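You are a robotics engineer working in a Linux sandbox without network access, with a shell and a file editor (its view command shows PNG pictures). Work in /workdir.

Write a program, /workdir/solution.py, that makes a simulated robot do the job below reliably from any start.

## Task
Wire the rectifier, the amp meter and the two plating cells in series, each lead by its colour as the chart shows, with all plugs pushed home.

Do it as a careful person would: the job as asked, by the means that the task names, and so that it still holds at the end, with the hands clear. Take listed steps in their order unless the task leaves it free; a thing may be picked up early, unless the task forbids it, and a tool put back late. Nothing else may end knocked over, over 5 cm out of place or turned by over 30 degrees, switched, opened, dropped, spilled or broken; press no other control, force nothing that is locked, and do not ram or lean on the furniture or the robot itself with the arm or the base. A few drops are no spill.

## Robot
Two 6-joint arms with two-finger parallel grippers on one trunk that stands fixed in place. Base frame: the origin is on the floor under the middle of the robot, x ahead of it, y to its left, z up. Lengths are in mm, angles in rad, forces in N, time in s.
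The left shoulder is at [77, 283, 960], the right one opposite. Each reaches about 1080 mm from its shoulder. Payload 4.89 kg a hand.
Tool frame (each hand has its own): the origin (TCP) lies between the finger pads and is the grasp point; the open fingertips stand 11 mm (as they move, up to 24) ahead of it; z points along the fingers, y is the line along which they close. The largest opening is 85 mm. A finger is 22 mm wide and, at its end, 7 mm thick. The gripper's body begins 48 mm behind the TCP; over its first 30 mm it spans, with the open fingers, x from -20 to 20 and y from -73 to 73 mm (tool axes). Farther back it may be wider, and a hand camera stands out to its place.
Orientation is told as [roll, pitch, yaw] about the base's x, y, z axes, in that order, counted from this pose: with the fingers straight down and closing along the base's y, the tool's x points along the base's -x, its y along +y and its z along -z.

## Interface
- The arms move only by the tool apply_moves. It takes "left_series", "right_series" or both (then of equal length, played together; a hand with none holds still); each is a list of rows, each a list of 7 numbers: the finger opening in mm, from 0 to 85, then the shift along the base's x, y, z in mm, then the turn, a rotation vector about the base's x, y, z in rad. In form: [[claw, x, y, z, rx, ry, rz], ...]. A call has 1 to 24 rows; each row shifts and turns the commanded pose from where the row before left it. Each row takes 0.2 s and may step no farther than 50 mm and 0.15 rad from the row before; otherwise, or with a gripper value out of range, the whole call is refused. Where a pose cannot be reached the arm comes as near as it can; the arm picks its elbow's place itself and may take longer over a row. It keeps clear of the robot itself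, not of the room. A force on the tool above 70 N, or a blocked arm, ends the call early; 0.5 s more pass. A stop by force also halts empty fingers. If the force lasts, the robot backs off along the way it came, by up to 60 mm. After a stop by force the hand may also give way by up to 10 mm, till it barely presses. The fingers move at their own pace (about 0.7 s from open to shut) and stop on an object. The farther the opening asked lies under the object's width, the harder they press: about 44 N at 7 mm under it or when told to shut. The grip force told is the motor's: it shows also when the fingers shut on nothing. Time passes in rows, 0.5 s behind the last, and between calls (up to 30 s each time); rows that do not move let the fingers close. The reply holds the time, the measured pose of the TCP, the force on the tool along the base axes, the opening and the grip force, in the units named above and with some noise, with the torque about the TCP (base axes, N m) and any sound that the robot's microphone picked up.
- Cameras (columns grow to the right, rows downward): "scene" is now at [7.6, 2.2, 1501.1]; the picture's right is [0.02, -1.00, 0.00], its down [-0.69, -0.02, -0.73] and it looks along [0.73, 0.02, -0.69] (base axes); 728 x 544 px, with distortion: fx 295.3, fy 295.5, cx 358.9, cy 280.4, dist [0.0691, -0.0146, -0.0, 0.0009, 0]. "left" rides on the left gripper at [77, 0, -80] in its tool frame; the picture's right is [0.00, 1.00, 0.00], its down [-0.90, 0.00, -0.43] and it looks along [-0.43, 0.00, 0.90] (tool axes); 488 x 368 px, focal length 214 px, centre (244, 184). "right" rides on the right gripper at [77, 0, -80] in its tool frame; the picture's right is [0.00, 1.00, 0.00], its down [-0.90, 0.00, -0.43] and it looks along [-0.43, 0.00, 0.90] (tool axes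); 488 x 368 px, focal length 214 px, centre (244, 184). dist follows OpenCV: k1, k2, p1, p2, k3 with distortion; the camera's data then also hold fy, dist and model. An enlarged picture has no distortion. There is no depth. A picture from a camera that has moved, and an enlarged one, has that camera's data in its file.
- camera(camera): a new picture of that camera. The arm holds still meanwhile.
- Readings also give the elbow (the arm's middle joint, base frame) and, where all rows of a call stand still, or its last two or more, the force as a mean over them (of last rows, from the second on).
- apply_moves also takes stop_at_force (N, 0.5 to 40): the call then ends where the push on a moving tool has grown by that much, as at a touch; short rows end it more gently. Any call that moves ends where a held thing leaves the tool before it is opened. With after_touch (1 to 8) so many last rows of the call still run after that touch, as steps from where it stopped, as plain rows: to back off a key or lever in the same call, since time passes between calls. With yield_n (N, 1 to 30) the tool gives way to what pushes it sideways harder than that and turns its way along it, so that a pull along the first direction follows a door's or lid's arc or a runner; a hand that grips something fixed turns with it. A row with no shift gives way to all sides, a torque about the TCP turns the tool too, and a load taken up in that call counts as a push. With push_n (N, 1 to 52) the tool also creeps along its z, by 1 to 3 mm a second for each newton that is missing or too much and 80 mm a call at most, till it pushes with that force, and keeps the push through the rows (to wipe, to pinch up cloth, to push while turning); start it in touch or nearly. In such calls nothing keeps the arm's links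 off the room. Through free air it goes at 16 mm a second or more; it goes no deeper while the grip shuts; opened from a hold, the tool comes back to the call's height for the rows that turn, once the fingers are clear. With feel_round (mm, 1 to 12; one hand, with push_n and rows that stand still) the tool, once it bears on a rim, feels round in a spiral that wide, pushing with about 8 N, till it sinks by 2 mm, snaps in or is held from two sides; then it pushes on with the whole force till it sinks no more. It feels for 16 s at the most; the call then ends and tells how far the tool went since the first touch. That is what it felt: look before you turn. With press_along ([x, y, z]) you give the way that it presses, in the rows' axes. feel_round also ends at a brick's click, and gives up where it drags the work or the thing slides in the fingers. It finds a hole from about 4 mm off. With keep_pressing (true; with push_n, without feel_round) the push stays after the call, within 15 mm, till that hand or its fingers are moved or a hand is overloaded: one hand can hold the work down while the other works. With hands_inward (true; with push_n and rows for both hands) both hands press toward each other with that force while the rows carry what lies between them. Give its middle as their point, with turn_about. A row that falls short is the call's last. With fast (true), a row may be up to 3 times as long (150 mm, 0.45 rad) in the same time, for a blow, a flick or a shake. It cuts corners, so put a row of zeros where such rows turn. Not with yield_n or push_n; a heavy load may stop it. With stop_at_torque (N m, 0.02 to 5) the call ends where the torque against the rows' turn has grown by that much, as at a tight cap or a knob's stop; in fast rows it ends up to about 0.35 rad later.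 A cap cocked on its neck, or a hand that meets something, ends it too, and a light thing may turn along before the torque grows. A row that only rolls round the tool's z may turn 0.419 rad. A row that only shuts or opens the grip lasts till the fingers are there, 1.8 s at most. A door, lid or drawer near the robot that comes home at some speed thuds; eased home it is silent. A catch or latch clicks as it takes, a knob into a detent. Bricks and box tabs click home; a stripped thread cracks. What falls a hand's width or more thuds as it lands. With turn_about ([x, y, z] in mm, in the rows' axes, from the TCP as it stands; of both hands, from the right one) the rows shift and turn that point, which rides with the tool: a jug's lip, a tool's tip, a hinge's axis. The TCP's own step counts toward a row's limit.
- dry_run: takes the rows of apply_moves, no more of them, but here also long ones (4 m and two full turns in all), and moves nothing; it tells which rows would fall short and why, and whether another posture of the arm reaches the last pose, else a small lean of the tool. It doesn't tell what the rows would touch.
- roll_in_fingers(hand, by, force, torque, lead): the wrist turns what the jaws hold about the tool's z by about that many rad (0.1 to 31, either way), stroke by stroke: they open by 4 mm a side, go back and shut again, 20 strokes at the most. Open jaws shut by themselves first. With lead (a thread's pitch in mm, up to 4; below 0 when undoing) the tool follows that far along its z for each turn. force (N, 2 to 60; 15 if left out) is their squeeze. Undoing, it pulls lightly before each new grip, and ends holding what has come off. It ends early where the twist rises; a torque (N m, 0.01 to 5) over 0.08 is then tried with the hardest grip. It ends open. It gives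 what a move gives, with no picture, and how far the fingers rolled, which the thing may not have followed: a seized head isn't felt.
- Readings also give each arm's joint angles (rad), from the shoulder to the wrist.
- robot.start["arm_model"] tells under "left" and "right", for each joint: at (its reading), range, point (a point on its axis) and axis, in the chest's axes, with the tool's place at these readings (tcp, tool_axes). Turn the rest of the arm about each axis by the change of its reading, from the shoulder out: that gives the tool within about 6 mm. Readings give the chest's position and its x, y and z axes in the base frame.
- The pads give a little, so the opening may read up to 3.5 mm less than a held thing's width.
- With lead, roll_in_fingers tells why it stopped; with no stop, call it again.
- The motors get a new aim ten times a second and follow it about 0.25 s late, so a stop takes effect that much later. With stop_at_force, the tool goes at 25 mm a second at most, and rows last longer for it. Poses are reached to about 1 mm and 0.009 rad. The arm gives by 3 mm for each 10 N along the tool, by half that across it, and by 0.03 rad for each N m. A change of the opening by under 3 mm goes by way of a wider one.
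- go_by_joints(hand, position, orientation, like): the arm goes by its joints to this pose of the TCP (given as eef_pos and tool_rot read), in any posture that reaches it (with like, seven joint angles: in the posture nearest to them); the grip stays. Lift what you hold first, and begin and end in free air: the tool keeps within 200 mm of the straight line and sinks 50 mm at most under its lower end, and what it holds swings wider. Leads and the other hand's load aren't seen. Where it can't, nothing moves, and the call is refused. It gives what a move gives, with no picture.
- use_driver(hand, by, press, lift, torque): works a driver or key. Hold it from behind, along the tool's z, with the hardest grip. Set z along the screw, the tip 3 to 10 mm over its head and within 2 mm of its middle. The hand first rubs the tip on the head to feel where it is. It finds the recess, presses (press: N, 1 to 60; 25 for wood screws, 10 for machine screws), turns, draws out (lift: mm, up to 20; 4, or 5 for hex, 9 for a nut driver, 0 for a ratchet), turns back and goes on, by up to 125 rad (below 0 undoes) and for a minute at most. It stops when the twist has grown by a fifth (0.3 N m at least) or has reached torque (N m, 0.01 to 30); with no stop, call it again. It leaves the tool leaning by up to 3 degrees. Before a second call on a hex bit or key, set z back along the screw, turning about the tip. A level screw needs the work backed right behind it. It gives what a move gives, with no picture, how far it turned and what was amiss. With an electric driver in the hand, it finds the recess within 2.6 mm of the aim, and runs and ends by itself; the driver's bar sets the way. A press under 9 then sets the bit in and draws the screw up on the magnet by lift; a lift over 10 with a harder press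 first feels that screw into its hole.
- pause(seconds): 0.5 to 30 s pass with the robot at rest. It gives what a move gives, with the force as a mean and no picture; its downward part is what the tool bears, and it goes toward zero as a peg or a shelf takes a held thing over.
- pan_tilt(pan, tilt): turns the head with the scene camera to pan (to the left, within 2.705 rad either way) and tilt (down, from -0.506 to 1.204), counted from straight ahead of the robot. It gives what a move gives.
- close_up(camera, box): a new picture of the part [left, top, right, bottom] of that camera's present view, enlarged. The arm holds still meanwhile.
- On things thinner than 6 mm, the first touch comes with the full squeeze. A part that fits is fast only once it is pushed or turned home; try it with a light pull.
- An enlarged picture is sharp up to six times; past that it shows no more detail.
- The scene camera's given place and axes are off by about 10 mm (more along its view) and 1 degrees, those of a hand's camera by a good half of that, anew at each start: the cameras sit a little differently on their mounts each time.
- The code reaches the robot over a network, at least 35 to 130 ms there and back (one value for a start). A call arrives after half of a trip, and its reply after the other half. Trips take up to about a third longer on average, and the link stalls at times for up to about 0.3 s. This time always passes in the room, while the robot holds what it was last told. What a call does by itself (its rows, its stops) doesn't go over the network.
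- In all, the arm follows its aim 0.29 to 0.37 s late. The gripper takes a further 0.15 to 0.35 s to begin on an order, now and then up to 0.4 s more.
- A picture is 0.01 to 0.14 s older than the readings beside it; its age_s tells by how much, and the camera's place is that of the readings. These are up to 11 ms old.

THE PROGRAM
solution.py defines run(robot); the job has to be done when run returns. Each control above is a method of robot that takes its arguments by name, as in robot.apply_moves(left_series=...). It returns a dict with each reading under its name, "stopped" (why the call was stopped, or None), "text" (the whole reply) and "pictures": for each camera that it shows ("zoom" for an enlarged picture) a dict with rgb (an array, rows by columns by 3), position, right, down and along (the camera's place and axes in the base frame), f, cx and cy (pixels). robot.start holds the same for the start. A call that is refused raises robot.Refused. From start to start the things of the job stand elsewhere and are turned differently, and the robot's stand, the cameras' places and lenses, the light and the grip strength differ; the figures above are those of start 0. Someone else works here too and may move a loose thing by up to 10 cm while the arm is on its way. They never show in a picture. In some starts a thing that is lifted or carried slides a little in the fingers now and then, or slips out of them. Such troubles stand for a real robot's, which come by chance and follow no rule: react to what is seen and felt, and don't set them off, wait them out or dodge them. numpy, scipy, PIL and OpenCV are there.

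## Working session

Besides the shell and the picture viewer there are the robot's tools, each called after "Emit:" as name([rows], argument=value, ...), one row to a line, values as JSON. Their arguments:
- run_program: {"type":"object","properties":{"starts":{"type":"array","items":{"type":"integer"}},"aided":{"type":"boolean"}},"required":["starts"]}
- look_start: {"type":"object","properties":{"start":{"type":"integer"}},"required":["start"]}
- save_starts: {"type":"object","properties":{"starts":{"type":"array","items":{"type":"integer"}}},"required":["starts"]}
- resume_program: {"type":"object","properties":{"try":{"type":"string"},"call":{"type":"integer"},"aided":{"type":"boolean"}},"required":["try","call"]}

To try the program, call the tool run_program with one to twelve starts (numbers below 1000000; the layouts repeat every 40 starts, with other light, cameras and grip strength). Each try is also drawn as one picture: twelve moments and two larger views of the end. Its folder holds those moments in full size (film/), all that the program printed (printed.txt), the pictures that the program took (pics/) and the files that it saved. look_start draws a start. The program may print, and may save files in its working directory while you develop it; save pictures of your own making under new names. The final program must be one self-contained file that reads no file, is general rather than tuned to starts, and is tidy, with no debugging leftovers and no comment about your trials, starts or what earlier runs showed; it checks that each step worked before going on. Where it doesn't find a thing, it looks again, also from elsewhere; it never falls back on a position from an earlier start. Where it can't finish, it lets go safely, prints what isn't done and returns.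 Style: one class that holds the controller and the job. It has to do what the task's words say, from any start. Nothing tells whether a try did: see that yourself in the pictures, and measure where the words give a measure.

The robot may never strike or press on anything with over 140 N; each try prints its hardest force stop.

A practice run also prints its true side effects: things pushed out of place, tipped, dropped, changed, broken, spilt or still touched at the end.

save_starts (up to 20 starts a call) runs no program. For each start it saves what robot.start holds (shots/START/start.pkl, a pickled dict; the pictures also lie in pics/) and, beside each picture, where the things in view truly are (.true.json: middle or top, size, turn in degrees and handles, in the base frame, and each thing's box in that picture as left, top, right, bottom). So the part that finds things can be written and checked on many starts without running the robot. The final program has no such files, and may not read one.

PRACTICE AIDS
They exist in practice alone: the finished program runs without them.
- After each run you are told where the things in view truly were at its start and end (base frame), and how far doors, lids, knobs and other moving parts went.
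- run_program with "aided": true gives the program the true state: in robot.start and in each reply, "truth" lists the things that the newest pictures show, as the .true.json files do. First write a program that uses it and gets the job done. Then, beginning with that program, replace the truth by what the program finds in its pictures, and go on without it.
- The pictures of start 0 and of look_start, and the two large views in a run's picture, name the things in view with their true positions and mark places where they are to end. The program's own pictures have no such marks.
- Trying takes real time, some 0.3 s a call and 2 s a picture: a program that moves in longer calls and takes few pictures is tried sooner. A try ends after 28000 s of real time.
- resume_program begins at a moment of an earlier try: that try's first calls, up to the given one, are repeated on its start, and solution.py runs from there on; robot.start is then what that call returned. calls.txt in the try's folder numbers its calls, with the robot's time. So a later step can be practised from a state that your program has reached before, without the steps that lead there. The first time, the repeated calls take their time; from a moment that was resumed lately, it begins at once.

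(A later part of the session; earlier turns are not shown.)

Emit:
run_program(starts=[1028,1029,1030,1031,1032,1033,1034,1035,1036,1037,1038,1039])

```text
start 1028: the program ran to its end; ended at 763 s after 466 calls; force stops 0; side effects: none; picture: runs/030_start1028/film.png
truly, at the start (base frame, mm): red lead middle [556.0, 44.0, 743.0]; red plug middle [653.0, 72.0, 746.0], turned -102.0 degrees; red plug middle [634.0, -21.0, 746.0], turned -102.0 degrees; yellow lead middle [538.0, -161.0, 743.0]; yellow plug middle [631.0, -121.0, 746.0], turned -95.0 degrees; yellow plug middle [623.0, -216.0, 746.0], turned -95.0 degrees; blue lead middle [564.0, -361.0, 743.0]; blue plug middle [620.0, -277.0, 746.0], turned -61.0 degrees; blue plug middle [666.0, -360.0, 746.0], turned -61.0 degrees; black lead middle [495.0, -147.0, 742.0]; black plug middle [612.0, 165.0, 746.0], turned -85.0 degrees; black plug middle [669.0, -432.0, 746.0], turned -85.0 degrees; rectifier middle [767.0, 126.0, 799.0], turned -84.0 degrees; nickel cell middle [782.0, -371.0, 801.0], turned -93.0 degrees; copper cell middle [785.0, -213.0, 801.0], turned -90.0 degrees; amp meter middle [767.0, -61.0, 794.0], turned -99.0 degrees
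truly, at the end (base frame, mm): red lead middle [629.0, 21.0, 773.0]; red plug middle [709.0, 87.0, 785.0], turned -84.0 degrees; red plug middle [723.0, -32.0, 785.0], turned -90.0 degrees; yellow lead middle [634.0, -139.0, 773.0]; yellow plug middle [723.0, -95.0, 785.0], turned -90.0 degrees; yellow plug middle [723.0, -181.0, 785.0], turned -90.0 degrees; blue lead middle [634.0, -290.0, 773.0]; blue plug middle [723.0, -245.0, 785.0], turned -90.0 degrees; blue plug middle [723.0, -338.0, 785.0], turned -91.0 degrees; black lead middle [543.0, -138.0, 753.0]; black plug middle [702.0, 151.0, 785.0], turned -84.0 degrees; black plug middle [721.0, -402.0, 785.0], turned -92.0 degrees; nickel cell middle [784.0, -371.0, 801.0], turned -91.0 degrees; carbon pad middle [740.0, 545.0, 744.0], turned -90.0 degrees; felt pad middle [740.0, 620.0, 744.0], turned -90.0 degrees; copper cell middle [785.0, -213.0, 801.0], turned -90.0 degrees
All plugs are home.

start 1029: the program ran to its end; ended at 874 s after 506 calls; force stops 1, the hardest at 83 N; side effects: none; picture: runs/030_start1029/film.png
truly, at the start (base frame, mm): red lead middle [512.0, 379.0, 743.0]; red plug middle [609.0, 405.0, 746.0], turned -103.0 degrees; red plug middle [589.0, 312.0, 746.0], turned -105.0 degrees; yellow lead middle [520.0, 66.0, 743.0]; yellow plug middle [594.0, 136.0, 746.0], turned -75.0 degrees; yellow plug middle [619.0, 43.0, 746.0], turned -75.0 degrees; blue lead middle [571.0, -37.0, 743.0]; blue plug middle [665.0, 1.0, 746.0], turned -95.0 degrees; blue plug middle [656.0, -93.0, 746.0], turned -95.0 degrees; black lead middle [463.0, 53.0, 743.0]; black plug middle [606.0, 354.0, 746.0], turned -94.0 degrees; black plug middle [606.0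, -251.0, 746.0], turned -91.0 degrees; rectifier middle [765.0, 312.0, 799.0], turned -83.0 degrees; nickel cell middle [759.0, -167.0, 801.0], turned -86.0 degrees; copper cell middle [785.0, -13.0, 801.0], turned -90.0 degrees; amp meter middle [781.0, 151.0, 794.0], turned -90.0 degrees
truly, at the end (base frame, mm): red lead middle [630.0, 218.0, 770.0]; red plug middle [707.0, 273.0, 785.0], turned -83.0 degrees; red plug middle [723.0, 182.0, 785.0], turned -90.0 degrees; yellow lead middle [635.0, 69.0, 774.0]; yellow plug middle [723.0, 118.0, 785.0], turned -90.0 degrees; yellow plug middle [723.0, 19.0, 785.0], turned -90.0 degrees; blue lead middle [623.0, -87.0, 772.0]; blue plug middle [723.0, -45.0, 785.0], turned -90.0 degrees; blue plug middle [697.0, -140.0, 785.0], turned -86.0 degrees; black lead middle [527.0, 55.0, 752.0]; black plug middle [699.0, 337.0, 785.0], turned -83.0 degrees; black plug middle [701.0, -204.0, 785.0], turned -86.0 degrees; rectifier middle [765.0, 312.0, 799.0], turned -83.0 degrees; nickel cell middle [761.0, -167.0, 801.0], turned -86.0 degrees
black lead at the rectifier: the fingers did not close on the plug alone
All plugs are home.

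start 1030: the program ran to its end; ended at 796 s after 457 calls; force stops 0; side effects: none; picture: runs/030_start1030/film.png
truly, at the start (base frame, mm): red lead middle [576.0, 135.0, 743.0]; red plug middle [664.0, 187.0, 746.0], turned -88.0 degrees; red plug middle [668.0, 92.0, 746.0], turned -88.0 degrees; yellow lead middle [531.0, -105.0, 743.0]; yellow plug middle [581.0, -17.0, 746.0], turned -58.0 degrees; yellow plug middle [632.0, -98.0, 746.0], turned -58.0 degrees; blue lead middle [580.0, -290.0, 743.0]; blue plug middle [663.0, -242.0, 746.0], turned -83.0 degrees; blue plug middle [675.0, -336.0, 746.0], turned -83.0 degrees; black lead middle [486.0, -17.0, 684.0]; black plug middle [657.0, 251.0, 746.0], turned -86.0 degrees; black plug middle [564.0, -332.0, 748.0], turned -116.0 degrees; nickel cell middle [835.0, -330.0, 801.0], turned -90.0 degrees; copper cell middle [822.0, -179.0, 801.0], turned -90.0 degrees; rectifier middle [811.0, 157.0, 799.0], turned -93.0 degrees; amp meter middle [821.0, -16.0, 794.0], turned -89.0 degrees
truly, at the end (base frame, mm): red lead middle [667.0, 67.0, 775.0]; red plug middle [747.0, 129.0, 785.0], turned -93.0 degrees; red plug middle [761.0, 11.0, 785.0], turned -87.0 degrees; yellow lead middle [675.0, -102.0, 773.0]; yellow plug middle [764.0, -53.0, 785.0], turned -87.0 degrees; yellow plug middle [763.0, -147.0, 785.0], turned -89.0 degrees; blue lead middle [680.0, -247.0, 773.0]; blue plug middle [763.0, -211.0, 785.0], turned -90.0 degrees; blue plug middle [773.0, -298.0, 785.0], turned -90.0 degrees; black lead middle [596.0, -74.0, 752.0]; black plug middle [751.0, 193.0, 785.0], turned -93.0 degrees; black plug middle [773.0, -362.0, 785.0], turned -89.0 degrees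; nickel cell middle [835.0, -330.0, 801.0], turned -90.0 degrees; carbon pad middle [790.0, 595.0, 744.0], turned -90.0 degrees
All plugs are home.

start 1031: the program ran to its end; ended at 742 s after 435 calls; force stops 0; side effects: none; picture: runs/030_start1031/film.png
truly, at the start (base frame, mm): red lead middle [682.0, 209.0, 743.0]; red plug middle [779.0, 239.0, 746.0], turned -101.0 degrees; red plug middle [761.0, 146.0, 746.0], turned -101.0 degrees; yellow lead middle [709.0, 29.0, 743.0]; yellow plug middle [811.0, 25.0, 746.0], turned -121.0 degrees; yellow plug middle [762.0, -58.0, 746.0], turned -121.0 degrees; blue lead middle [684.0, -226.0, 743.0]; blue plug middle [724.0, -134.0, 746.0], turned -51.0 degrees; blue plug middle [784.0, -207.0, 746.0], turned -51.0 degrees; black lead middle [628.0, 21.0, 741.0]; black plug middle [829.0, 288.0, 746.0], turned -101.0 degrees; black plug middle [713.0, -301.0, 746.0], turned -101.0 degrees
truly, at the end (base frame, mm): red lead middle [785.0, 180.0, 773.0]; red plug middle [873.0, 233.0, 785.0], turned -90.0 degrees; red plug middle [873.0, 127.0, 785.0], turned -90.0 degrees; yellow lead middle [782.0, 28.0, 773.0]; yellow plug middle [873.0, 63.0, 785.0], turned -90.0 degrees; yellow plug middle [868.0, -23.0, 785.0], turned -102.0 degrees; blue lead middle [779.0, -141.0, 771.0]; blue plug middle [855.0, -85.0, 785.0], turned -103.0 degrees; blue plug middle [873.0, -198.0, 785.0], turned -90.0 degrees; black lead middle [704.0, 20.0, 752.0]; black plug middle [873.0, 297.0, 785.0], turned -90.0 degrees; black plug middle [873.0, -263.0, 785.0], turned -89.0 degrees
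All plugs are home.

start 1032: the program ran to its end; ended at 826 s after 460 calls; force stops 0; side effects: none; picture: runs/030_start1032/film.png
truly, at the start (base frame, mm): red lead middle [703.0, 43.0, 743.0]; red plug middle [748.0, 135.0, 746.0], turned -55.0 degrees; red plug middle [802.0, 57.0, 746.0], turned -53.0 degrees; yellow lead middle [695.0, -37.0, 744.0]; yellow plug middle [796.0, -26.0, 746.0], turned -111.0 degrees; yellow plug middle [760.0, -114.0, 746.0], turned -112.0 degrees; blue lead middle [662.0, -253.0, 744.0]; blue plug middle [762.0, -239.0, 746.0], turned -109.0 degrees; blue plug middle [729.0, -328.0, 746.0], turned -109.0 degrees; black lead middle [656.0, -46.0, 743.0]; black plug middle [799.0, 257.0, 746.0], turned -88.0 degrees; black plug middle [812.0, -342.0, 746.0], turned -89.0 degrees; rectifier middle [913.0, 169.0, 799.0], turned -82.0 degrees
truly, at the end (base frame, mm): red lead middle [774.0, 66.0, 774.0]; red plug middle [856.0, 128.0, 785.0], turned -82.0 degrees; red plug middle [866.0, 21.0, 785.0], turned -87.0 degrees; yellow lead middle [781.0, -87.0, 773.0]; yellow plug middle [869.0, -42.0, 785.0], turned -88.0 degrees; yellow plug middle [871.0, -128.0, 785.0], turned -91.0 degrees; blue lead middle [786.0, -245.0, 766.0]; blue plug middle [871.0, -191.0, 785.0], turned -91.0 degrees; blue plug middle [873.0, -298.0, 785.0], turned -90.0 degrees; black lead middle [737.0, -60.0, 754.0]; black plug middle [847.0, 192.0, 785.0], turned -82.0 degrees; black plug middle [873.0, -362.0, 785.0], turned -91.0 degrees
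black lead at the nickel cell: the plug or its lead was held back
All plugs are home.

start 1033: the program ran to its end; ended at 933 s after 533 calls; force stops 1, the hardest at 148 N; side effects: none; picture: runs/030_start1033/film.png
truly, at the start (base frame, mm): red lead middle [608.0, 148.0, 743.0]; red plug middle [672.0, 226.0, 746.0], turned -68.0 degrees; red plug middle [708.0, 138.0, 746.0], turned -68.0 degrees; yellow lead middle [541.0, 27.0, 744.0]; yellow plug middle [644.0, 20.0, 746.0], turned -123.0 degrees; yellow plug middle [591.0, -60.0, 746.0], turned -123.0 degrees; blue lead middle [554.0, -247.0, 744.0]; blue plug middle [610.0, -163.0, 746.0], turned -60.0 degrees; blue plug middle [655.0, -246.0, 746.0], turned -61.0 degrees; black lead middle [529.0, -26.0, 743.0]; black plug middle [642.0, 289.0, 746.0], turned -83.0 degrees; black plug middle [711.0, -306.0, 746.0], turned -83.0 degrees; rectifier middle [816.0, 218.0, 799.0], turned -94.0 degrees; copper cell middle [835.0, -113.0, 801.0], turned -90.0 degrees; nickel cell middle [826.0, -278.0, 801.0], turned -90.0 degrees
truly, at the end (base frame, mm): red lead middle [676.0, 130.0, 772.0]; red plug middle [752.0, 191.0, 785.0], turned -94.0 degrees; red plug middle [773.0, 77.0, 785.0], turned -90.0 degrees; yellow lead middle [687.0, -34.0, 765.0]; yellow plug middle [773.0, 13.0, 785.0], turned -90.0 degrees; yellow plug middle [773.0, -81.0, 785.0], turned -90.0 degrees; blue lead middle [686.0, -200.0, 767.0]; blue plug middle [773.0, -145.0, 785.0], turned -89.0 degrees; blue plug middle [770.0, -248.0, 785.0], turned -88.0 degrees; black lead middle [648.0, -45.0, 755.0]; black plug middle [757.0, 255.0, 785.0], turned -95.0 degrees; black plug middle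 [772.0, -312.0, 785.0], turned -88.0 degrees; nickel cell middle [833.0, -278.0, 801.0], turned -88.0 degrees; rectifier middle [816.0, 218.0, 799.0], turned -94.0 degrees
blue lead at the copper cell: the fingers did not close on the plug alone
All plugs are home.

start 1034: the program ran to its end; ended at 755 s after 427 calls; force stops 0; side effects: none; picture: runs/030_start1034/film.png
truly, at the start (base frame, mm): red lead middle [607.0, 70.0, 743.0]; red plug middle [694.0, 122.0, 746.0], turned -87.0 degrees; red plug middle [698.0, 27.0, 746.0], turned -87.0 degrees; yellow lead middle [616.0, -182.0, 743.0]; yellow plug middle [677.0, -100.0, 746.0], turned -65.0 degrees; yellow plug middle [717.0, -188.0, 746.0], turned -65.0 degrees; blue lead middle [564.0, -285.0, 743.0]; blue plug middle [661.0, -255.0, 746.0], turned -100.0 degrees; blue plug middle [644.0, -348.0, 746.0], turned -100.0 degrees; black lead middle [537.0, -110.0, 682.0]; black plug middle [676.0, 176.0, 748.0], turned -75.0 degrees; black plug middle [656.0, -404.0, 748.0], turned -108.0 degrees; copper cell middle [856.0, -223.0, 801.0], turned -93.0 degrees; nickel cell middle [854.0, -380.0, 801.0], turned -91.0 degrees; amp meter middle [863.0, -55.0, 794.0], turned -92.0 degrees
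truly, at the end (base frame, mm): red lead middle [721.0, 35.0, 774.0]; red plug middle [810.0, 87.0, 785.0], turned -92.0 degrees; red plug middle [809.0, -22.0, 785.0], turned -92.0 degrees; yellow lead middle [714.0, -132.0, 773.0]; yellow plug middle [806.0, -85.0, 785.0], turned -93.0 degrees; yellow plug middle [798.0, -188.0, 785.0], turned -93.0 degrees; blue lead middle [711.0, -303.0, 774.0]; blue plug middle [795.0, -252.0, 785.0], turned -93.0 degrees; blue plug middle [802.0, -352.0, 785.0], turned -87.0 degrees; black lead middle [643.0, -142.0, 753.0]; black plug middle [812.0, 151.0, 785.0], turned -92.0 degrees; black plug middle [804.0, -415.0, 785.0], turned -88.0 degrees; nickel cell middle [865.0, -380.0, 801.0], turned -87.0 degrees; carbon pad middle [840.0, 545.0, 744.0], turned -90.0 degrees
All plugs are home.

start 1035: the program ran to its end; ended at 777 s after 453 calls; force stops 0; side effects: none; picture: runs/030_start1035/film.png
truly, at the start (base frame, mm): red lead middle [683.0, 141.0, 743.0]; red plug middle [779.0, 174.0, 746.0], turned -99.0 degrees; red plug middle [764.0, 80.0, 746.0], turned -99.0 degrees; yellow lead middle [654.0, -97.0, 743.0]; yellow plug middle [722.0, -22.0, 746.0], turned -71.0 degrees; yellow plug middle [754.0, -112.0, 746.0], turned -71.0 degrees; blue lead middle [637.0, -224.0, 743.0]; blue plug middle [712.0, -157.0, 746.0], turned -76.0 degrees; blue plug middle [736.0, -249.0, 746.0], turned -76.0 degrees; black lead middle [600.0, -92.0, 703.0]; black plug middle [741.0, 208.0, 746.0], turned -75.0 degrees; black plug middle [741.0, -387.0, 747.0], turned -103.0 degrees
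truly, at the end (base frame, mm): red lead middle [771.0, 74.0, 771.0]; red plug middle [841.0, 137.0, 785.0], turned -93.0 degrees; red plug middle [873.0, 27.0, 785.0], turned -90.0 degrees; yellow lead middle [780.0, -83.0, 773.0]; yellow plug middle [873.0, -37.0, 785.0], turned -90.0 degrees; yellow plug middle [864.0, -135.0, 785.0], turned -91.0 degrees; blue lead middle [768.0, -244.0, 773.0]; blue plug middle [862.0, -198.0, 785.0], turned -92.0 degrees; blue plug middle [850.0, -301.0, 785.0], turned -91.0 degrees; black lead middle [679.0, -71.0, 752.0]; black plug middle [845.0, 201.0, 785.0], turned -93.0 degrees; black plug middle [849.0, -364.0, 785.0], turned -92.0 degrees
All plugs are home.

start 1036: the program ran to its end; ended at 749 s after 439 calls; force stops 0; side effects: none; picture: runs/030_start1036/film.png
truly, at the start (base frame, mm): red lead middle [705.0, 78.0, 743.0]; red plug middle [783.0, 143.0, 746.0], turned -78.0 degrees; red plug middle [802.0, 50.0, 746.0], turned -78.0 degrees; yellow lead middle [622.0, 46.0, 744.0]; yellow plug middle [720.0, 75.0, 746.0], turned -101.0 degrees; yellow plug middle [699.0, -19.0, 746.0], turned -102.0 degrees; blue lead middle [692.0, -114.0, 743.0]; blue plug middle [778.0, -56.0, 746.0], turned -81.0 degrees; blue plug middle [783.0, -150.0, 746.0], turned -83.0 degrees; black lead middle [674.0, -9.0, 742.0]; black plug middle [830.0, 287.0, 746.0], turned -92.0 degrees; black plug middle [813.0, -313.0, 746.0], turned -93.0 degrees
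truly, at the end (base frame, mm): red lead middle [784.0, 131.0, 774.0]; red plug middle [873.0, 183.0, 785.0], turned -90.0 degrees; red plug middle [870.0, 77.0, 785.0], turned -92.0 degrees; yellow lead middle [775.0, -35.0, 773.0]; yellow plug middle [869.0, 13.0, 785.0], turned -92.0 degrees; yellow plug middle [857.0, -90.0, 785.0], turned -89.0 degrees; blue lead middle [767.0, -201.0, 773.0]; blue plug middle [858.0, -154.0, 785.0], turned -89.0 degrees; blue plug middle [852.0, -252.0, 785.0], turned -90.0 degrees; black lead middle [702.0, -23.0, 752.0]; black plug middle [873.0, 247.0, 785.0], turned -90.0 degrees; black plug middle [852.0, -316.0, 785.0], turned -91.0 degrees
All plugs are home.

start 1037: the program ran to its end; ended at 800 s after 446 calls; force stops 0; side effects: none; picture: runs/030_start1037/film.png
truly, at the start (base frame, mm): red lead middle [686.0, 174.0, 743.0]; red plug middle [780.0, 214.0, 746.0], turned -95.0 degrees; red plug middle [771.0, 119.0, 746.0], turned -95.0 degrees; yellow lead middle [708.0, -120.0, 743.0]; yellow plug middle [810.0, -117.0, 746.0], turned -117.0 degrees; yellow plug middle [767.0, -203.0, 746.0], turned -117.0 degrees; blue lead middle [663.0, -294.0, 744.0]; blue plug middle [756.0, -254.0, 746.0], turned -94.0 degrees; blue plug middle [748.0, -349.0, 746.0], turned -94.0 degrees; black lead middle [637.0, -17.0, 742.0]; black plug middle [769.0, 289.0, 746.0], turned -87.0 degrees; black plug middle [798.0, -310.0, 746.0], turned -87.0 degrees
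truly, at the end (base frame, mm): red lead middle [769.0, 11.0, 773.0]; red plug middle [850.0, 76.0, 785.0], turned -92.0 degrees; red plug middle [860.0, -41.0, 785.0], turned -82.0 degrees; yellow lead middle [782.0, -153.0, 772.0]; yellow plug middle [869.0, -104.0, 785.0], turned -83.0 degrees; yellow plug middle [873.0, -190.0, 785.0], turned -89.0 degrees; blue lead middle [786.0, -310.0, 766.0]; blue plug middle [873.0, -254.0, 785.0], turned -90.0 degrees; blue plug middle [871.0, -360.0, 785.0], turned -88.0 degrees; black lead middle [731.0, -102.0, 753.0]; black plug middle [853.0, 141.0, 785.0], turned -93.0 degrees; black plug middle [872.0, -424.0, 785.0], turned -88.0 degrees
All plugs are home.

start 1038: the program ran to its end; ended at 800 s after 472 calls; force stops 0; side effects: none; picture: runs/030_start1038/film.png
truly, at the start (base frame, mm): red lead middle [643.0, 129.0, 743.0]; red plug middle [741.0, 156.0, 746.0], turned -103.0 degrees; red plug middle [720.0, 63.0, 746.0], turned -103.0 degrees; yellow lead middle [556.0, -35.0, 743.0]; yellow plug middle [652.0, 4.0, 746.0], turned -92.0 degrees; yellow plug middle [640.0, -90.0, 746.0], turned -97.0 degrees; blue lead middle [612.0, -138.0, 743.0]; blue plug middle [714.0, -104.0, 746.0], turned -105.0 degrees; blue plug middle [688.0, -196.0, 746.0], turned -105.0 degrees; black lead middle [562.0, -68.0, 736.0]; black plug middle [650.0, 252.0, 746.0], turned -78.0 degrees; black plug middle [762.0, -337.0, 746.0], turned -79.0 degrees; nickel cell middle [869.0, -324.0, 801.0], turned -101.0 degrees; copper cell middle [885.0, -163.0, 801.0], turned -90.0 degrees
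truly, at the end (base frame, mm): red lead middle [721.0, 72.0, 772.0]; red plug middle [816.0, 125.0, 785.0], turned -86.0 degrees; red plug middle [800.0, 18.0, 785.0], turned -86.0 degrees; yellow lead middle [728.0, -94.0, 764.0]; yellow plug middle [803.0, -45.0, 785.0], turned -87.0 degrees; yellow plug middle [823.0, -131.0, 785.0], turned -90.0 degrees; blue lead middle [732.0, -242.0, 773.0]; blue plug middle [823.0, -195.0, 785.0], turned -90.0 degrees; blue plug middle [818.0, -281.0, 785.0], turned -101.0 degrees; black lead middle [675.0, -94.0, 753.0]; black plug middle [811.0, 189.0, 785.0], turned -86.0 degrees; black plug middle [806.0, -343.0, 785.0], turned -101.0 degrees; nickel cell middle [873.0, -324.0, 801.0], turned -101.0 degrees
All plugs are home.

start 1039: the program ran to its end; ended at 787 s after 467 calls; force stops 0; side effects: none; picture: runs/030_start1039/film.png
truly, at the start (base frame, mm): red lead middle [646.0, 88.0, 743.0]; red plug middle [734.0, 138.0, 746.0], turned -88.0 degrees; red plug middle [737.0, 43.0, 746.0], turned -88.0 degrees; yellow lead middle [576.0, -81.0, 743.0]; yellow plug middle [627.0, 7.0, 746.0], turned -59.0 degrees; yellow plug middle [677.0, -75.0, 746.0], turned -59.0 degrees; blue lead middle [591.0, -302.0, 743.0]; blue plug middle [654.0, -223.0, 746.0], turned -67.0 degrees; blue plug middle [692.0, -311.0, 746.0], turned -67.0 degrees; black lead middle [666.0, -3.0, 743.0]; black plug middle [689.0, 293.0, 746.0], turned -82.0 degrees; black plug middle [774.0, -301.0, 746.0], turned -82.0 degrees
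truly, at the end (base frame, mm): red lead middle [726.0, 67.0, 773.0]; red plug middle [804.0, 120.0, 785.0], turned -88.0 degrees; red plug middle [823.0, 27.0, 785.0], turned -90.0 degrees; yellow lead middle [734.0, -83.0, 773.0]; yellow plug middle [823.0, -37.0, 785.0], turned -90.0 degrees; yellow plug middle [822.0, -128.0, 785.0], turned -89.0 degrees; blue lead middle [735.0, -242.0, 773.0]; blue plug middle [823.0, -191.0, 785.0], turned -90.0 degrees; blue plug middle [822.0, -293.0, 785.0], turned -90.0 degrees; black lead middle [719.0, -63.0, 753.0]; black plug middle [802.0, 184.0, 785.0], turned -89.0 degrees; black plug middle [823.0, -357.0, 785.0], turned -90.0 degrees; nickel cell middle [885.0, -325.0, 801.0], turned -90.0 degrees
All plugs are home.
```

```bash
cd /workdir; ls runs/030_start1033; grep -n -i "stop" runs/030_start1033/calls.txt | head -30; head -5 runs/030_start1033/calls.txt | cut -c1-400
```

```text
calls.txt
film
film.png
pics
printed.txt
solution.py
1 2.1 s apply_moves
2 4.4 s apply_moves
3 5.5 s apply_moves
4 6.7 s pan_tilt
5 7.8 s pause
```

```bash
cd /workdir; cat dev/mk.sh dev/log_tail.py dev/mkres.py
```

```text
cd /workdir && cat dev/core.py dev/log_tail.py > solution.py && python -c "import solution"

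# ---- dev logging
import pickle, inspect, time, sys
np.set_printoptions(precision=2,suppress=True,linewidth=200)
LOG=[]; TXT=[]
def note(*a): TXT.append(' '.join(str(x) for x in a))
_fs=seated_gap
def seated_gap(view,colour,socket,yaw):
    r=_fs(view,colour,socket,yaw)
    if r<99: note('  seated',colour,f"gap {r:.1f}")
    return r
_fh=fit_held
def fit_held(view,colour,tool,opening):
    r=_fh(view,colour,tool,opening)
    note('  held',colour,'gap',opening,'at',(r[0]-tool[0])@tool[1],'ang',np.degrees(plug_angles(tool_axes(0,GRASP_TILT)@tool[1].T@r[1])).round(1),f'q {r[2].mean():.2f}')
    return r
class Dev(Wiring):
    n=0
    def call(s,control,**a):
        r=Wiring.call(s,control,**a); s.n+=1
        if r.get('stopped'): note('  STOP call',s.n,[f.function for f in inspect.stack()[2:7]],r['stopped'][:90])
        for k in r:
            if 'reach' in k: note('  REACH',s.n,[f.function for f in inspect.stack()[3:6]],r[k])
        t=r.get('text','')
        if 'heard' in t: note('  call',s.n,t[t.index('heard'):].split('\n')[0][:60])
        return r
    def look(s,camera,points=None):
        v=Wiring.look(s,camera,points); box=None
        fn=[f.function for f in inspect.stack()[1:4]]
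        LOG.append(dict(tag={'overview':fn[1],'pick':'see_closer'}.get(fn[0],fn[0]),n=s.n,cam=camera,box=box,pic=v['picture'],mount=s.mounts[camera].copy(),bench=dict(s.bench),colour=getattr(s,'col',None),gaps=dict(s.gaps),name=getattr(s,'nm',None),faces={k:dict(middle=f['middle'],yaw=f['yaw']) for k,f in s.faces.items()},st={k:x for k,x in s.state.items() if k not in('pictures','arm_model','text')}))
        return v
    def trace(s):
        fr=sys._getframe(2); L=fr.f_locals
        if fr.f_code.co_name=='push_home' and 'depth' in L:
            off=L['off']; note(f"    d {L['depth']:5.1f} off {off@np.cross(UP,L['axis']):4.1f} {off[2]:4.1f} push {L['push']:5.1f} side {L['sideways'].round(1)} bend {L['bending'].round()}",'SNAP' if L['since_snap'] else '')
    def play(s,*a,**k):
        s.trace(); return Wiring.play(s,*a,**k)
    def ease_off(s,*a):
        s.trace(); return Wiring.ease_off(s,*a)
    def inspect(s,hand,name):
        s.nm=name; Wiring.inspect(s,hand,name)
    def reach_in(s,hand,socket,plug,grasp):
        o=overhang(s.hanging(s.colours[socket]),grasp['place'],plug)
        note('  reach way',grasp['way'],'open',grasp['opening'],'score',round(plug['score'],2),'overhang',round(max(o,-999)))
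        r=Wiring.reach_in(s,hand,socket,plug,grasp)
        if o>=-8: note('  UNDER',round(o),'aside',r.round(),'call',s.n,'pic',len(LOG))
        return r
    def draw_out(s,*a):
        note('PRINT draw_out',a,'call',s.n); Wiring.draw_out(s,*a)
    def close_on(s,hand,grasp):
        if grasp['slide'].any(): note('PRINT slide',np.linalg.norm(grasp['slide']).round(),'pic',len(LOG))
        Wiring.close_on(s,hand,grasp)
    def search(s):
        note('PRINT search'); Wiring.search(s)
    def survey(s):
        Wiring.survey(s); note('survey pic',len(LOG)-1,[(p['colour'][:3],round(p['score'],2)) for p in s.lying],'seated',len(s.gaps))
    def serve(s,socket,plug):
        s.col=s.colours[socket]
        note('serve',socket,s.col,'call',s.n,'pic',len(LOG),None if plug is None else (plug['centre'].round(),np.degrees(plug_angles(plug['axes'])).round(),{k:v for k,v in s.grasp_for('scene',plug,s.tried[socket]).items() if k in('opening','fit','way','cost')},round(s.awkwardness(socket,plug))))
        Wiring.serve(s,socket,plug)
_print=print
def print(*a): note('PRINT',*a); _print(*a)
def save():
    open('trace.txt','w').write('\n'.join(TXT)+'\n')
    for e in LOG:
        p=dict(e['pic']); p['png']=cv2.imencode('.png',p.pop('rgb'))[1]; e['pic']=p
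    pickle.dump(LOG,open('log.pkl','wb'))
WORST=False
FAULT=False
class Faulty(Dev):
    '''test only: lets go of plugs on the way, and leaves plugs half in'''
    def __init__(s,robot):
        Dev.__init__(s,robot); s.rng=np.random.default_rng(int(abs(robot.start['pictures']['scene']['position'][0])*1000)); s.faults=0
    def carry(s,hand,place,axes=None):
        if s.holding(hand) and s.faults<5 and s.rng.random()<0.06:
            s.faults+=1; here=s.pose(hand)[0]; s.move(hand,here+(place-here)*s.rng.random(),guard=6)
            note('PRINT FAULT drop at',s.pose(hand)[0].round(),sys._getframe(1).f_code.co_name,'pic',len(LOG)); s.grip(hand,22); s.grip(hand,0)
        Dev.carry(s,hand,place,axes)
    def push_home(s,hand,socket,aim,tip):
        if s.faults<5 and s.rng.random()<0.15 and sys._getframe(1).f_code.co_name=='insert':
            s.faults+=1; d=s.rng.uniform(6,13); note('PRINT FAULT half in',round(d),'pic',len(LOG))
            s.move(hand,s.pose(hand)[0]+(7+d)*ahead(s.faces[socket[0]]['yaw']),guard=12); return True
        return Dev.push_home(s,hand,socket,aim,tip)
def run(robot):
    w=(Faulty if FAULT else Dev)(robot)
    if WORST:
        def aw(socket,plug):
            colour=plug['colour']; other=next(end for end in CHART[colour] if end!=socket)
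            short=colour!='black'; others=[l['centre'] for l in w.lying if l['colour']!=colour]
            course=np.vstack([w.course(end) for end in ((socket,other) if short else (socket,))])
            return Wiring.awkwardness(w,socket,plug)-(0 if short and other in w.gaps else 38*sum(nearness(course,c) for c in others))-(60 if short and other in w.gaps else 0)
        w.awkwardness=aw
    try: w.run()
    finally: save()
# python mkres.py RUN PIC : solution.py that goes on from the state at that logged picture
import sys,pickle
import numpy as np
run,k=sys.argv[1],int(sys.argv[2]); log=pickle.load(open(run+'/log.pkl','rb')); e=log[k]
mounts={x['cam']:x['mount'].tolist() for x in log[:k+1]}
faces={n:dict(middle=f['middle'].tolist(),yaw=float(f['yaw'])) for n,f in e['faces'].items()}
tail=f'''
def run(robot):
    robot.start['pictures']={{c:robot.camera(camera=c)['pictures'][c] for c in ('scene','left','right')}}
    w=Dev(robot)
    w.mounts={{k:np.array(v) for k,v in {mounts}.items()}}; w.bench={ {k:float(v) for k,v in e['bench'].items()} }
    w.faces={{k:dict(middle=np.array(f['middle']),yaw=f['yaw']) for k,f in {faces}.items()}}
    w.hands=dict(zip(BOXES,('left','left','right','right'))); w.gaps={ {k:float(v) for k,v in e['gaps'].items()} }; w.pressed=set(w.gaps)
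    w.find_boxes=w.calibrate_head=lambda: None; w.calibrate_hand=lambda h: None
    try: w.run()
    finally: save()
'''
open('/workdir/solution.py','w').write(open('core.py').read()+open('log_tail.py').read()+tail); print('call',e['n'],e['tag'])
```

```bash
cd /workdir && ls runs/030_start1033/pics | tr '\n' ' '; echo; awk '{printf "%s:%s:%s ", $1,$2,substr($4,1,5)} NR%12==0{print ""}' runs/030_start1033/calls.txt; grep -v "apply_moves$\|camera$\|close_up$\|pause$\|pan_tilt$" runs/030_start1033/calls.txt | head
```

```text
000_left.json 000_left.png 000_right.json 000_right.png 000_scene.json 000_scene.png 007_scene.json 007_scene.png 008_zoom.json 008_zoom.png 011_left.json 011_left.png 014_left.json 014_left.png 017_left.json 017_left.png 019_left.json 019_left.png 023_left.json 023_left.png 028_right.json 028_right.png 030_right.json 030_right.png 033_right.json 033_right.png 035_right.json 035_right.png 039_right.json 039_right.png 041_zoom.json 041_zoom.png 042_zoom.json 042_zoom.png 049_left.json 049_left.png 052_left.json 052_left.png 064_left.json 064_left.png 067_zoom.json 067_zoom.png 105_left.json 105_left.png 108_zoom.json 108_zoom.png 111_zoom.json 111_zoom.png 117_right.json 117_right.png 121_right.json 121_right.png 130_right.json 130_right.png 133_zoom.json 133_zoom.png 170_right.json 170_right.png 172_zoom.json 172_zoom.png 175_zoom.json 175_zoom.png 181_left.json 181_left.png 184_left.json 184_left.png 192_left.json 192_left.png 195_zoom.json 195_zoom.png 225_left.json 225_left.png 228_zoom.json 228_zoom.png 232_zoom.json 232_zoom.png 236_left.json 236_left.png 239_left.json 239_left.png 246_left.json 246_left.png 248_zoom.json 248_zoom.png 281_left.json 281_left.png 283_zoom.json 283_zoom.png 286_zoom.json 286_zoom.png 289_right.json 289_right.png 292_right.json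 292_right.png 299_right.json 299_right.png 301_zoom.json 301_zoom.png 331_right.json 331_right.png 333_zoom.json 333_zoom.png 336_zoom.json 336_zoom.png 340_right.json 340_right.png 342_right.json 342_right.png 353_right.json 353_right.png 355_zoom.json 355_zoom.png 357_zoom.json 357_zoom.png 362_right.json 362_right.png 364_right.json 364_right.png 382_right.json 382_right.png 384_zoom.json 384_zoom.png 387_zoom.json 387_zoom.png 391_right.json 391_right.png 393_right.json 393_right.png 401_right.json 401_right.png 403_zoom.json 403_zoom.png 435_right.json 435_right.png 437_zoom.json 437_zoom.png 440_zoom.json 440_zoom.png 445_right.json 445_right.png 447_right.json 447_right.png 456_right.json 456_right.png 458_zoom.json 458_zoom.png 472_right.json 472_right.png 474_zoom.json 474_zoom.png 506_right.json 506_right.png 508_zoom.json 508_zoom.png 511_zoom.json 511_zoom.png 515_left.json 515_left.png 518_left.json 518_left.png 526_left.json 526_left.png 529_zoom.json 529_zoom.png 562_left.json 562_left.png 565_zoom.json 565_zoom.png 567_left.json 567_left.png 569_zoom.json 569_zoom.png 571_left.json 571_left.png 573_zoom.json 573_zoom.png 577_right.json 577_right.png 580_zoom.json 580_zoom.png 583_right.json 583_right.png 586_zoom.json 586_zoom.png 
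1:2.1:apply 2:4.4:apply 3:5.5:apply 4:6.7:pan_t 5:7.8:pause 6:7.8:camer 7:8.1:close 8:11.7:apply 9:12.8:apply 10:13.0:camer 11:15.8:apply 12:15.9:camer 
13:18.9:apply 14:19.0:camer 15:22.0:apply 16:22.1:camer 17:25.1:apply 18:26.2:apply 19:26.3:camer 20:29.8:apply 21:32.3:apply 22:33.4:apply 23:33.6:camer 24:35.9:apply 
25:36.0:camer 26:38.8:apply 27:38.9:camer 28:41.9:apply 29:42.0:camer 30:44.7:apply 31:45.8:apply 32:46.0:camer 33:49.1:apply 34:49.2:close 35:50.0:close 36:58.3:apply 
37:59.4:apply 38:63.4:apply 39:63.5:camer 40:66.7:apply 41:67.8:apply 42:67.8:camer 43:69.6:apply 44:71.1:apply 45:72.6:apply 46:75.1:apply 47:76.3:apply 48:79.7:apply 
49:80.8:apply 50:85.5:apply 51:85.6:camer 52:89.0:apply 53:89.1:close 54:92.4:apply 55:93.7:apply 56:94.8:pause 57:96.1:apply 58:97.4:apply 59:98.7:apply 60:100.1:apply 
61:101.4:apply 62:102.7:apply 63:104.2:apply 64:105.5:apply 65:106.8:apply 66:108.2:apply 67:109.5:apply 68:110.8:apply 69:112.1:apply 70:113.4:apply 71:114.7:apply 72:116.1:apply 
73:117.4:apply 74:118.7:apply 75:120.0:apply 76:121.3:apply 77:122.6:apply 78:126.4:apply 79:128.1:apply 80:135.3:apply 81:136.4:apply 82:138.2:apply 83:139.3:apply 84:139.4:camer 
85:141.1:apply 86:142.2:apply 87:142.4:close 88:145.8:apply 89:145.9:close 90:155.1:apply 91:156.2:apply 92:160.1:apply 93:161.2:apply 94:161.3:camer 95:164.6:apply 96:165.7:apply 
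97:165.8:camer 98:167.5:apply 99:169.0:apply 100:170.5:apply 101:173.0:apply 102:176.5:apply 103:182.7:apply 104:183.8:apply 105:183.9:camer 106:187.3:apply 107:187.4:close 108:190.8:apply 
109:192.0:apply 110:193.1:pause 111:194.4:apply 112:195.8:apply 113:197.1:apply 114:198.4:apply 115:199.7:apply 116:201.0:apply 117:202.3:apply 118:203.6:apply 119:204.9:apply 120:206.3:apply 
121:207.6:apply 122:208.9:apply 123:210.3:apply 124:211.6:apply 125:212.9:apply 126:214.2:apply 127:215.5:apply 128:216.8:apply 129:218.1:apply 130:219.4:apply 131:220.7:apply 132:222.2:apply 
133:226.1:apply 134:227.2:apply 135:229.4:apply 136:236.6:apply 137:237.7:apply 138:239.3:apply 139:240.3:apply 140:240.5:camer 141:242.3:apply 142:242.4:close 143:245.6:apply 144:246.7:apply 
145:246.8:close 146:256.4:apply 147:257.7:apply 148:261.7:apply 149:262.8:apply 150:262.9:camer 151:265.9:apply 152:267.0:apply 153:267.1:camer 154:268.7:apply 155:270.3:apply 156:271.8:apply 
157:274.3:apply 158:277.8:apply 159:282.4:apply 160:282.5:camer 161:286.1:apply 162:286.2:close 163:289.3:apply 164:290.5:apply 165:291.6:pause 166:292.9:apply 167:294.3:apply 168:295.6:apply 
169:296.9:apply 170:298.2:apply 171:299.6:apply 172:300.9:apply 173:302.2:apply 174:303.5:apply 175:304.9:apply 176:306.2:apply 177:307.5:apply 178:308.8:apply 179:310.2:apply 180:311.5:apply 
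181:312.8:apply 182:314.1:apply 183:315.4:apply 184:319.3:apply 185:320.4:apply 186:322.1:apply 187:329.3:apply 188:330.4:apply 189:332.1:apply 190:332.2:camer 191:334.1:apply 192:335.2:apply 
193:335.3:close 194:338.7:apply 195:339.8:apply 196:339.9:close 197:348.8:apply 198:352.8:apply 199:353.9:apply 200:354.0:camer 201:356.9:apply 202:357.0:camer 203:358.8:apply 204:360.2:apply 
205:361.6:apply 206:364.1:apply 207:367.4:apply 208:370.3:apply 209:370.4:camer 210:374.0:apply 211:374.1:close 212:377.2:apply 213:378.6:apply 214:379.7:pause 215:381.0:apply 216:382.3:apply 
217:383.6:apply 218:384.9:apply 219:386.3:apply 220:387.6:apply 221:388.9:apply 222:390.2:apply 223:391.5:apply 224:392.8:apply 225:394.1:apply 226:395.5:apply 227:396.8:apply 228:398.1:apply 
229:399.4:apply 230:400.7:apply 231:402.0:apply 232:403.4:apply 233:404.7:apply 234:408.5:apply 235:409.6:apply 236:411.5:apply 237:418.8:apply 238:420.0:apply 239:421.7:apply 240:422.8:apply 
241:422.9:camer 242:424.7:apply 243:424.8:close 244:427.6:apply 245:428.7:apply 246:428.8:close 247:434.8:apply 248:438.7:apply 249:438.8:camer 250:442.2:apply 251:442.3:camer 252:443.9:apply 
253:445.3:apply 254:446.8:apply 255:449.3:apply 256:452.7:apply 257:456.7:apply 258:456.8:camer 259:460.2:apply 260:460.3:close 261:463.5:apply 262:464.7:apply 263:465.8:pause 264:467.1:apply 
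265:468.4:apply 266:469.8:apply 267:471.1:apply 268:472.4:apply 269:473.7:apply 270:475.0:apply 271:476.3:apply 272:477.7:apply 273:479.0:apply 274:480.3:apply 275:481.6:apply 276:482.9:apply 
277:484.2:apply 278:485.6:apply 279:486.9:apply 280:488.2:apply 281:489.5:apply 282:490.8:apply 283:494.6:apply 284:495.7:apply 285:497.4:apply 286:504.7:apply 287:506.4:apply 288:506.5:camer 
289:508.0:apply 290:508.1:close 291:510.7:apply 292:511.8:apply 293:511.9:close 294:518.4:apply 295:522.3:apply 296:522.4:camer 297:525.7:apply 298:525.9:camer 299:527.5:apply 300:529.0:apply 
301:530.5:apply 302:531.6:apply 303:536.4:apply 304:538.3:apply 305:545.5:apply 306:548.1:apply 307:549.2:apply 308:549.3:camer 309:550.9:apply 310:551.0:close 311:554.2:apply 312:554.3:close 
313:561.2:apply 314:562.3:apply 315:566.2:apply 316:567.3:apply 317:567.4:camer 318:570.5:apply 319:570.6:camer 320:572.2:apply 321:573.7:apply 322:575.0:apply 323:577.5:apply 324:578.6:apply 
325:580.3:apply 326:585.0:apply 327:588.2:apply 328:589.5:apply 329:594.9:apply 330:596.0:apply 331:598.2:apply 332:605.5:apply 333:607.4:apply 334:608.7:apply 335:608.8:camer 336:610.6:apply 
337:610.7:close 338:613.9:apply 339:615.0:apply 340:615.1:close 341:621.9:apply 342:625.8:apply 343:626.9:apply 344:627.0:camer 345:630.3:apply 346:630.4:camer 347:632.3:apply 348:633.8:apply 
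349:635.3:apply 350:637.8:apply 351:641.2:apply 352:644.7:apply 353:644.8:camer 354:648.2:apply 355:648.3:close 356:651.9:apply 357:653.2:apply 358:654.3:pause 359:655.6:apply 360:656.9:apply 
361:658.2:apply 362:659.5:apply 363:660.9:apply 364:662.2:apply 365:663.6:apply 366:664.9:apply 367:666.2:apply 368:667.5:apply 369:668.9:apply 370:670.2:apply 371:671.5:apply 372:672.8:apply 
373:674.1:apply 374:675.4:apply 375:676.8:apply 376:678.1:apply 377:679.4:apply 378:680.7:apply 379:682.0:apply 380:683.3:apply 381:685.0:apply 382:689.0:apply 383:690.9:apply 384:698.2:apply 
385:699.7:apply 386:699.8:camer 387:701.5:apply 388:701.6:close 389:704.8:apply 390:705.9:apply 391:706.1:close 392:710.8:apply 393:711.9:apply 394:715.9:apply 395:716.0:camer 396:719.1:apply 
397:719.1:camer 398:721.0:apply 399:722.4:apply 400:723.7:apply 401:726.2:apply 402:729.6:apply 403:730.9:apply 404:734.1:apply 405:735.2:apply 406:735.3:camer 407:738.5:apply 408:738.6:close 
409:742.0:apply 410:743.1:apply 411:744.2:pause 412:745.5:apply 413:746.8:apply 414:748.1:apply 415:749.5:apply 416:750.8:apply 417:752.1:apply 418:754.0:apply 419:757.5:apply 420:759.5:apply 
421:759.6:camer 422:763.0:apply 423:763.0:close 424:766.3:apply 425:767.5:apply 426:768.6:pause 427:769.9:apply 428:771.2:apply 429:772.5:apply 430:773.9:apply 431:775.2:apply 432:776.5:apply 
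433:777.8:apply 434:779.1:apply 435:780.4:apply 436:781.7:apply 437:783.0:apply 438:784.4:apply 439:785.7:apply 440:787.0:apply 441:788.3:apply 442:789.6:apply 443:790.9:apply 444:792.2:apply 
445:793.5:apply 446:794.9:apply 447:796.2:apply 448:797.7:apply 449:801.5:apply 450:803.2:apply 451:810.5:apply 452:811.6:apply 453:813.3:apply 454:813.4:camer 455:815.1:apply 456:815.2:close 
457:817.8:apply 458:819.0:apply 459:819.0:close 460:823.6:apply 461:827.6:apply 462:828.7:apply 463:828.8:camer 464:831.7:apply 465:831.8:camer 466:833.6:apply 467:835.1:apply 468:836.6:apply 
469:839.1:apply 470:842.6:apply 471:847.1:apply 472:848.2:apply 473:848.4:camer 474:851.7:apply 475:852.8:apply 476:852.9:close 477:856.1:apply 478:857.3:apply 479:858.4:pause 480:859.7:apply 
481:861.0:apply 482:862.4:apply 483:863.6:apply 484:865.0:apply 485:866.3:apply 486:867.6:apply 487:868.9:apply 488:870.2:apply 489:871.6:apply 490:872.9:apply 491:874.2:apply 492:875.6:apply 
493:876.9:apply 494:878.2:apply 495:879.5:apply 496:880.8:apply 497:882.1:apply 498:883.4:apply 499:884.8:apply 500:886.0:apply 501:887.2:apply 502:891.0:apply 503:892.5:apply 504:899.8:apply 
505:900.9:apply 506:902.4:apply 507:903.5:apply 508:903.6:camer 509:905.4:apply 510:906.5:apply 511:906.6:close 512:908.0:apply 513:908.1:camer 514:909.7:apply 515:909.8:close 516:911.9:apply 
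517:912.0:camer 518:913.7:apply 519:913.8:close 520:917.4:apply 521:920.3:apply 522:921.4:apply 523:921.5:camer 524:923.1:apply 525:923.2:close 526:925.2:apply 527:926.3:apply 528:926.4:camer 
529:928.0:apply 530:929.1:apply 531:929.2:close 532:931.8:apply 533:933.0:apply 
```

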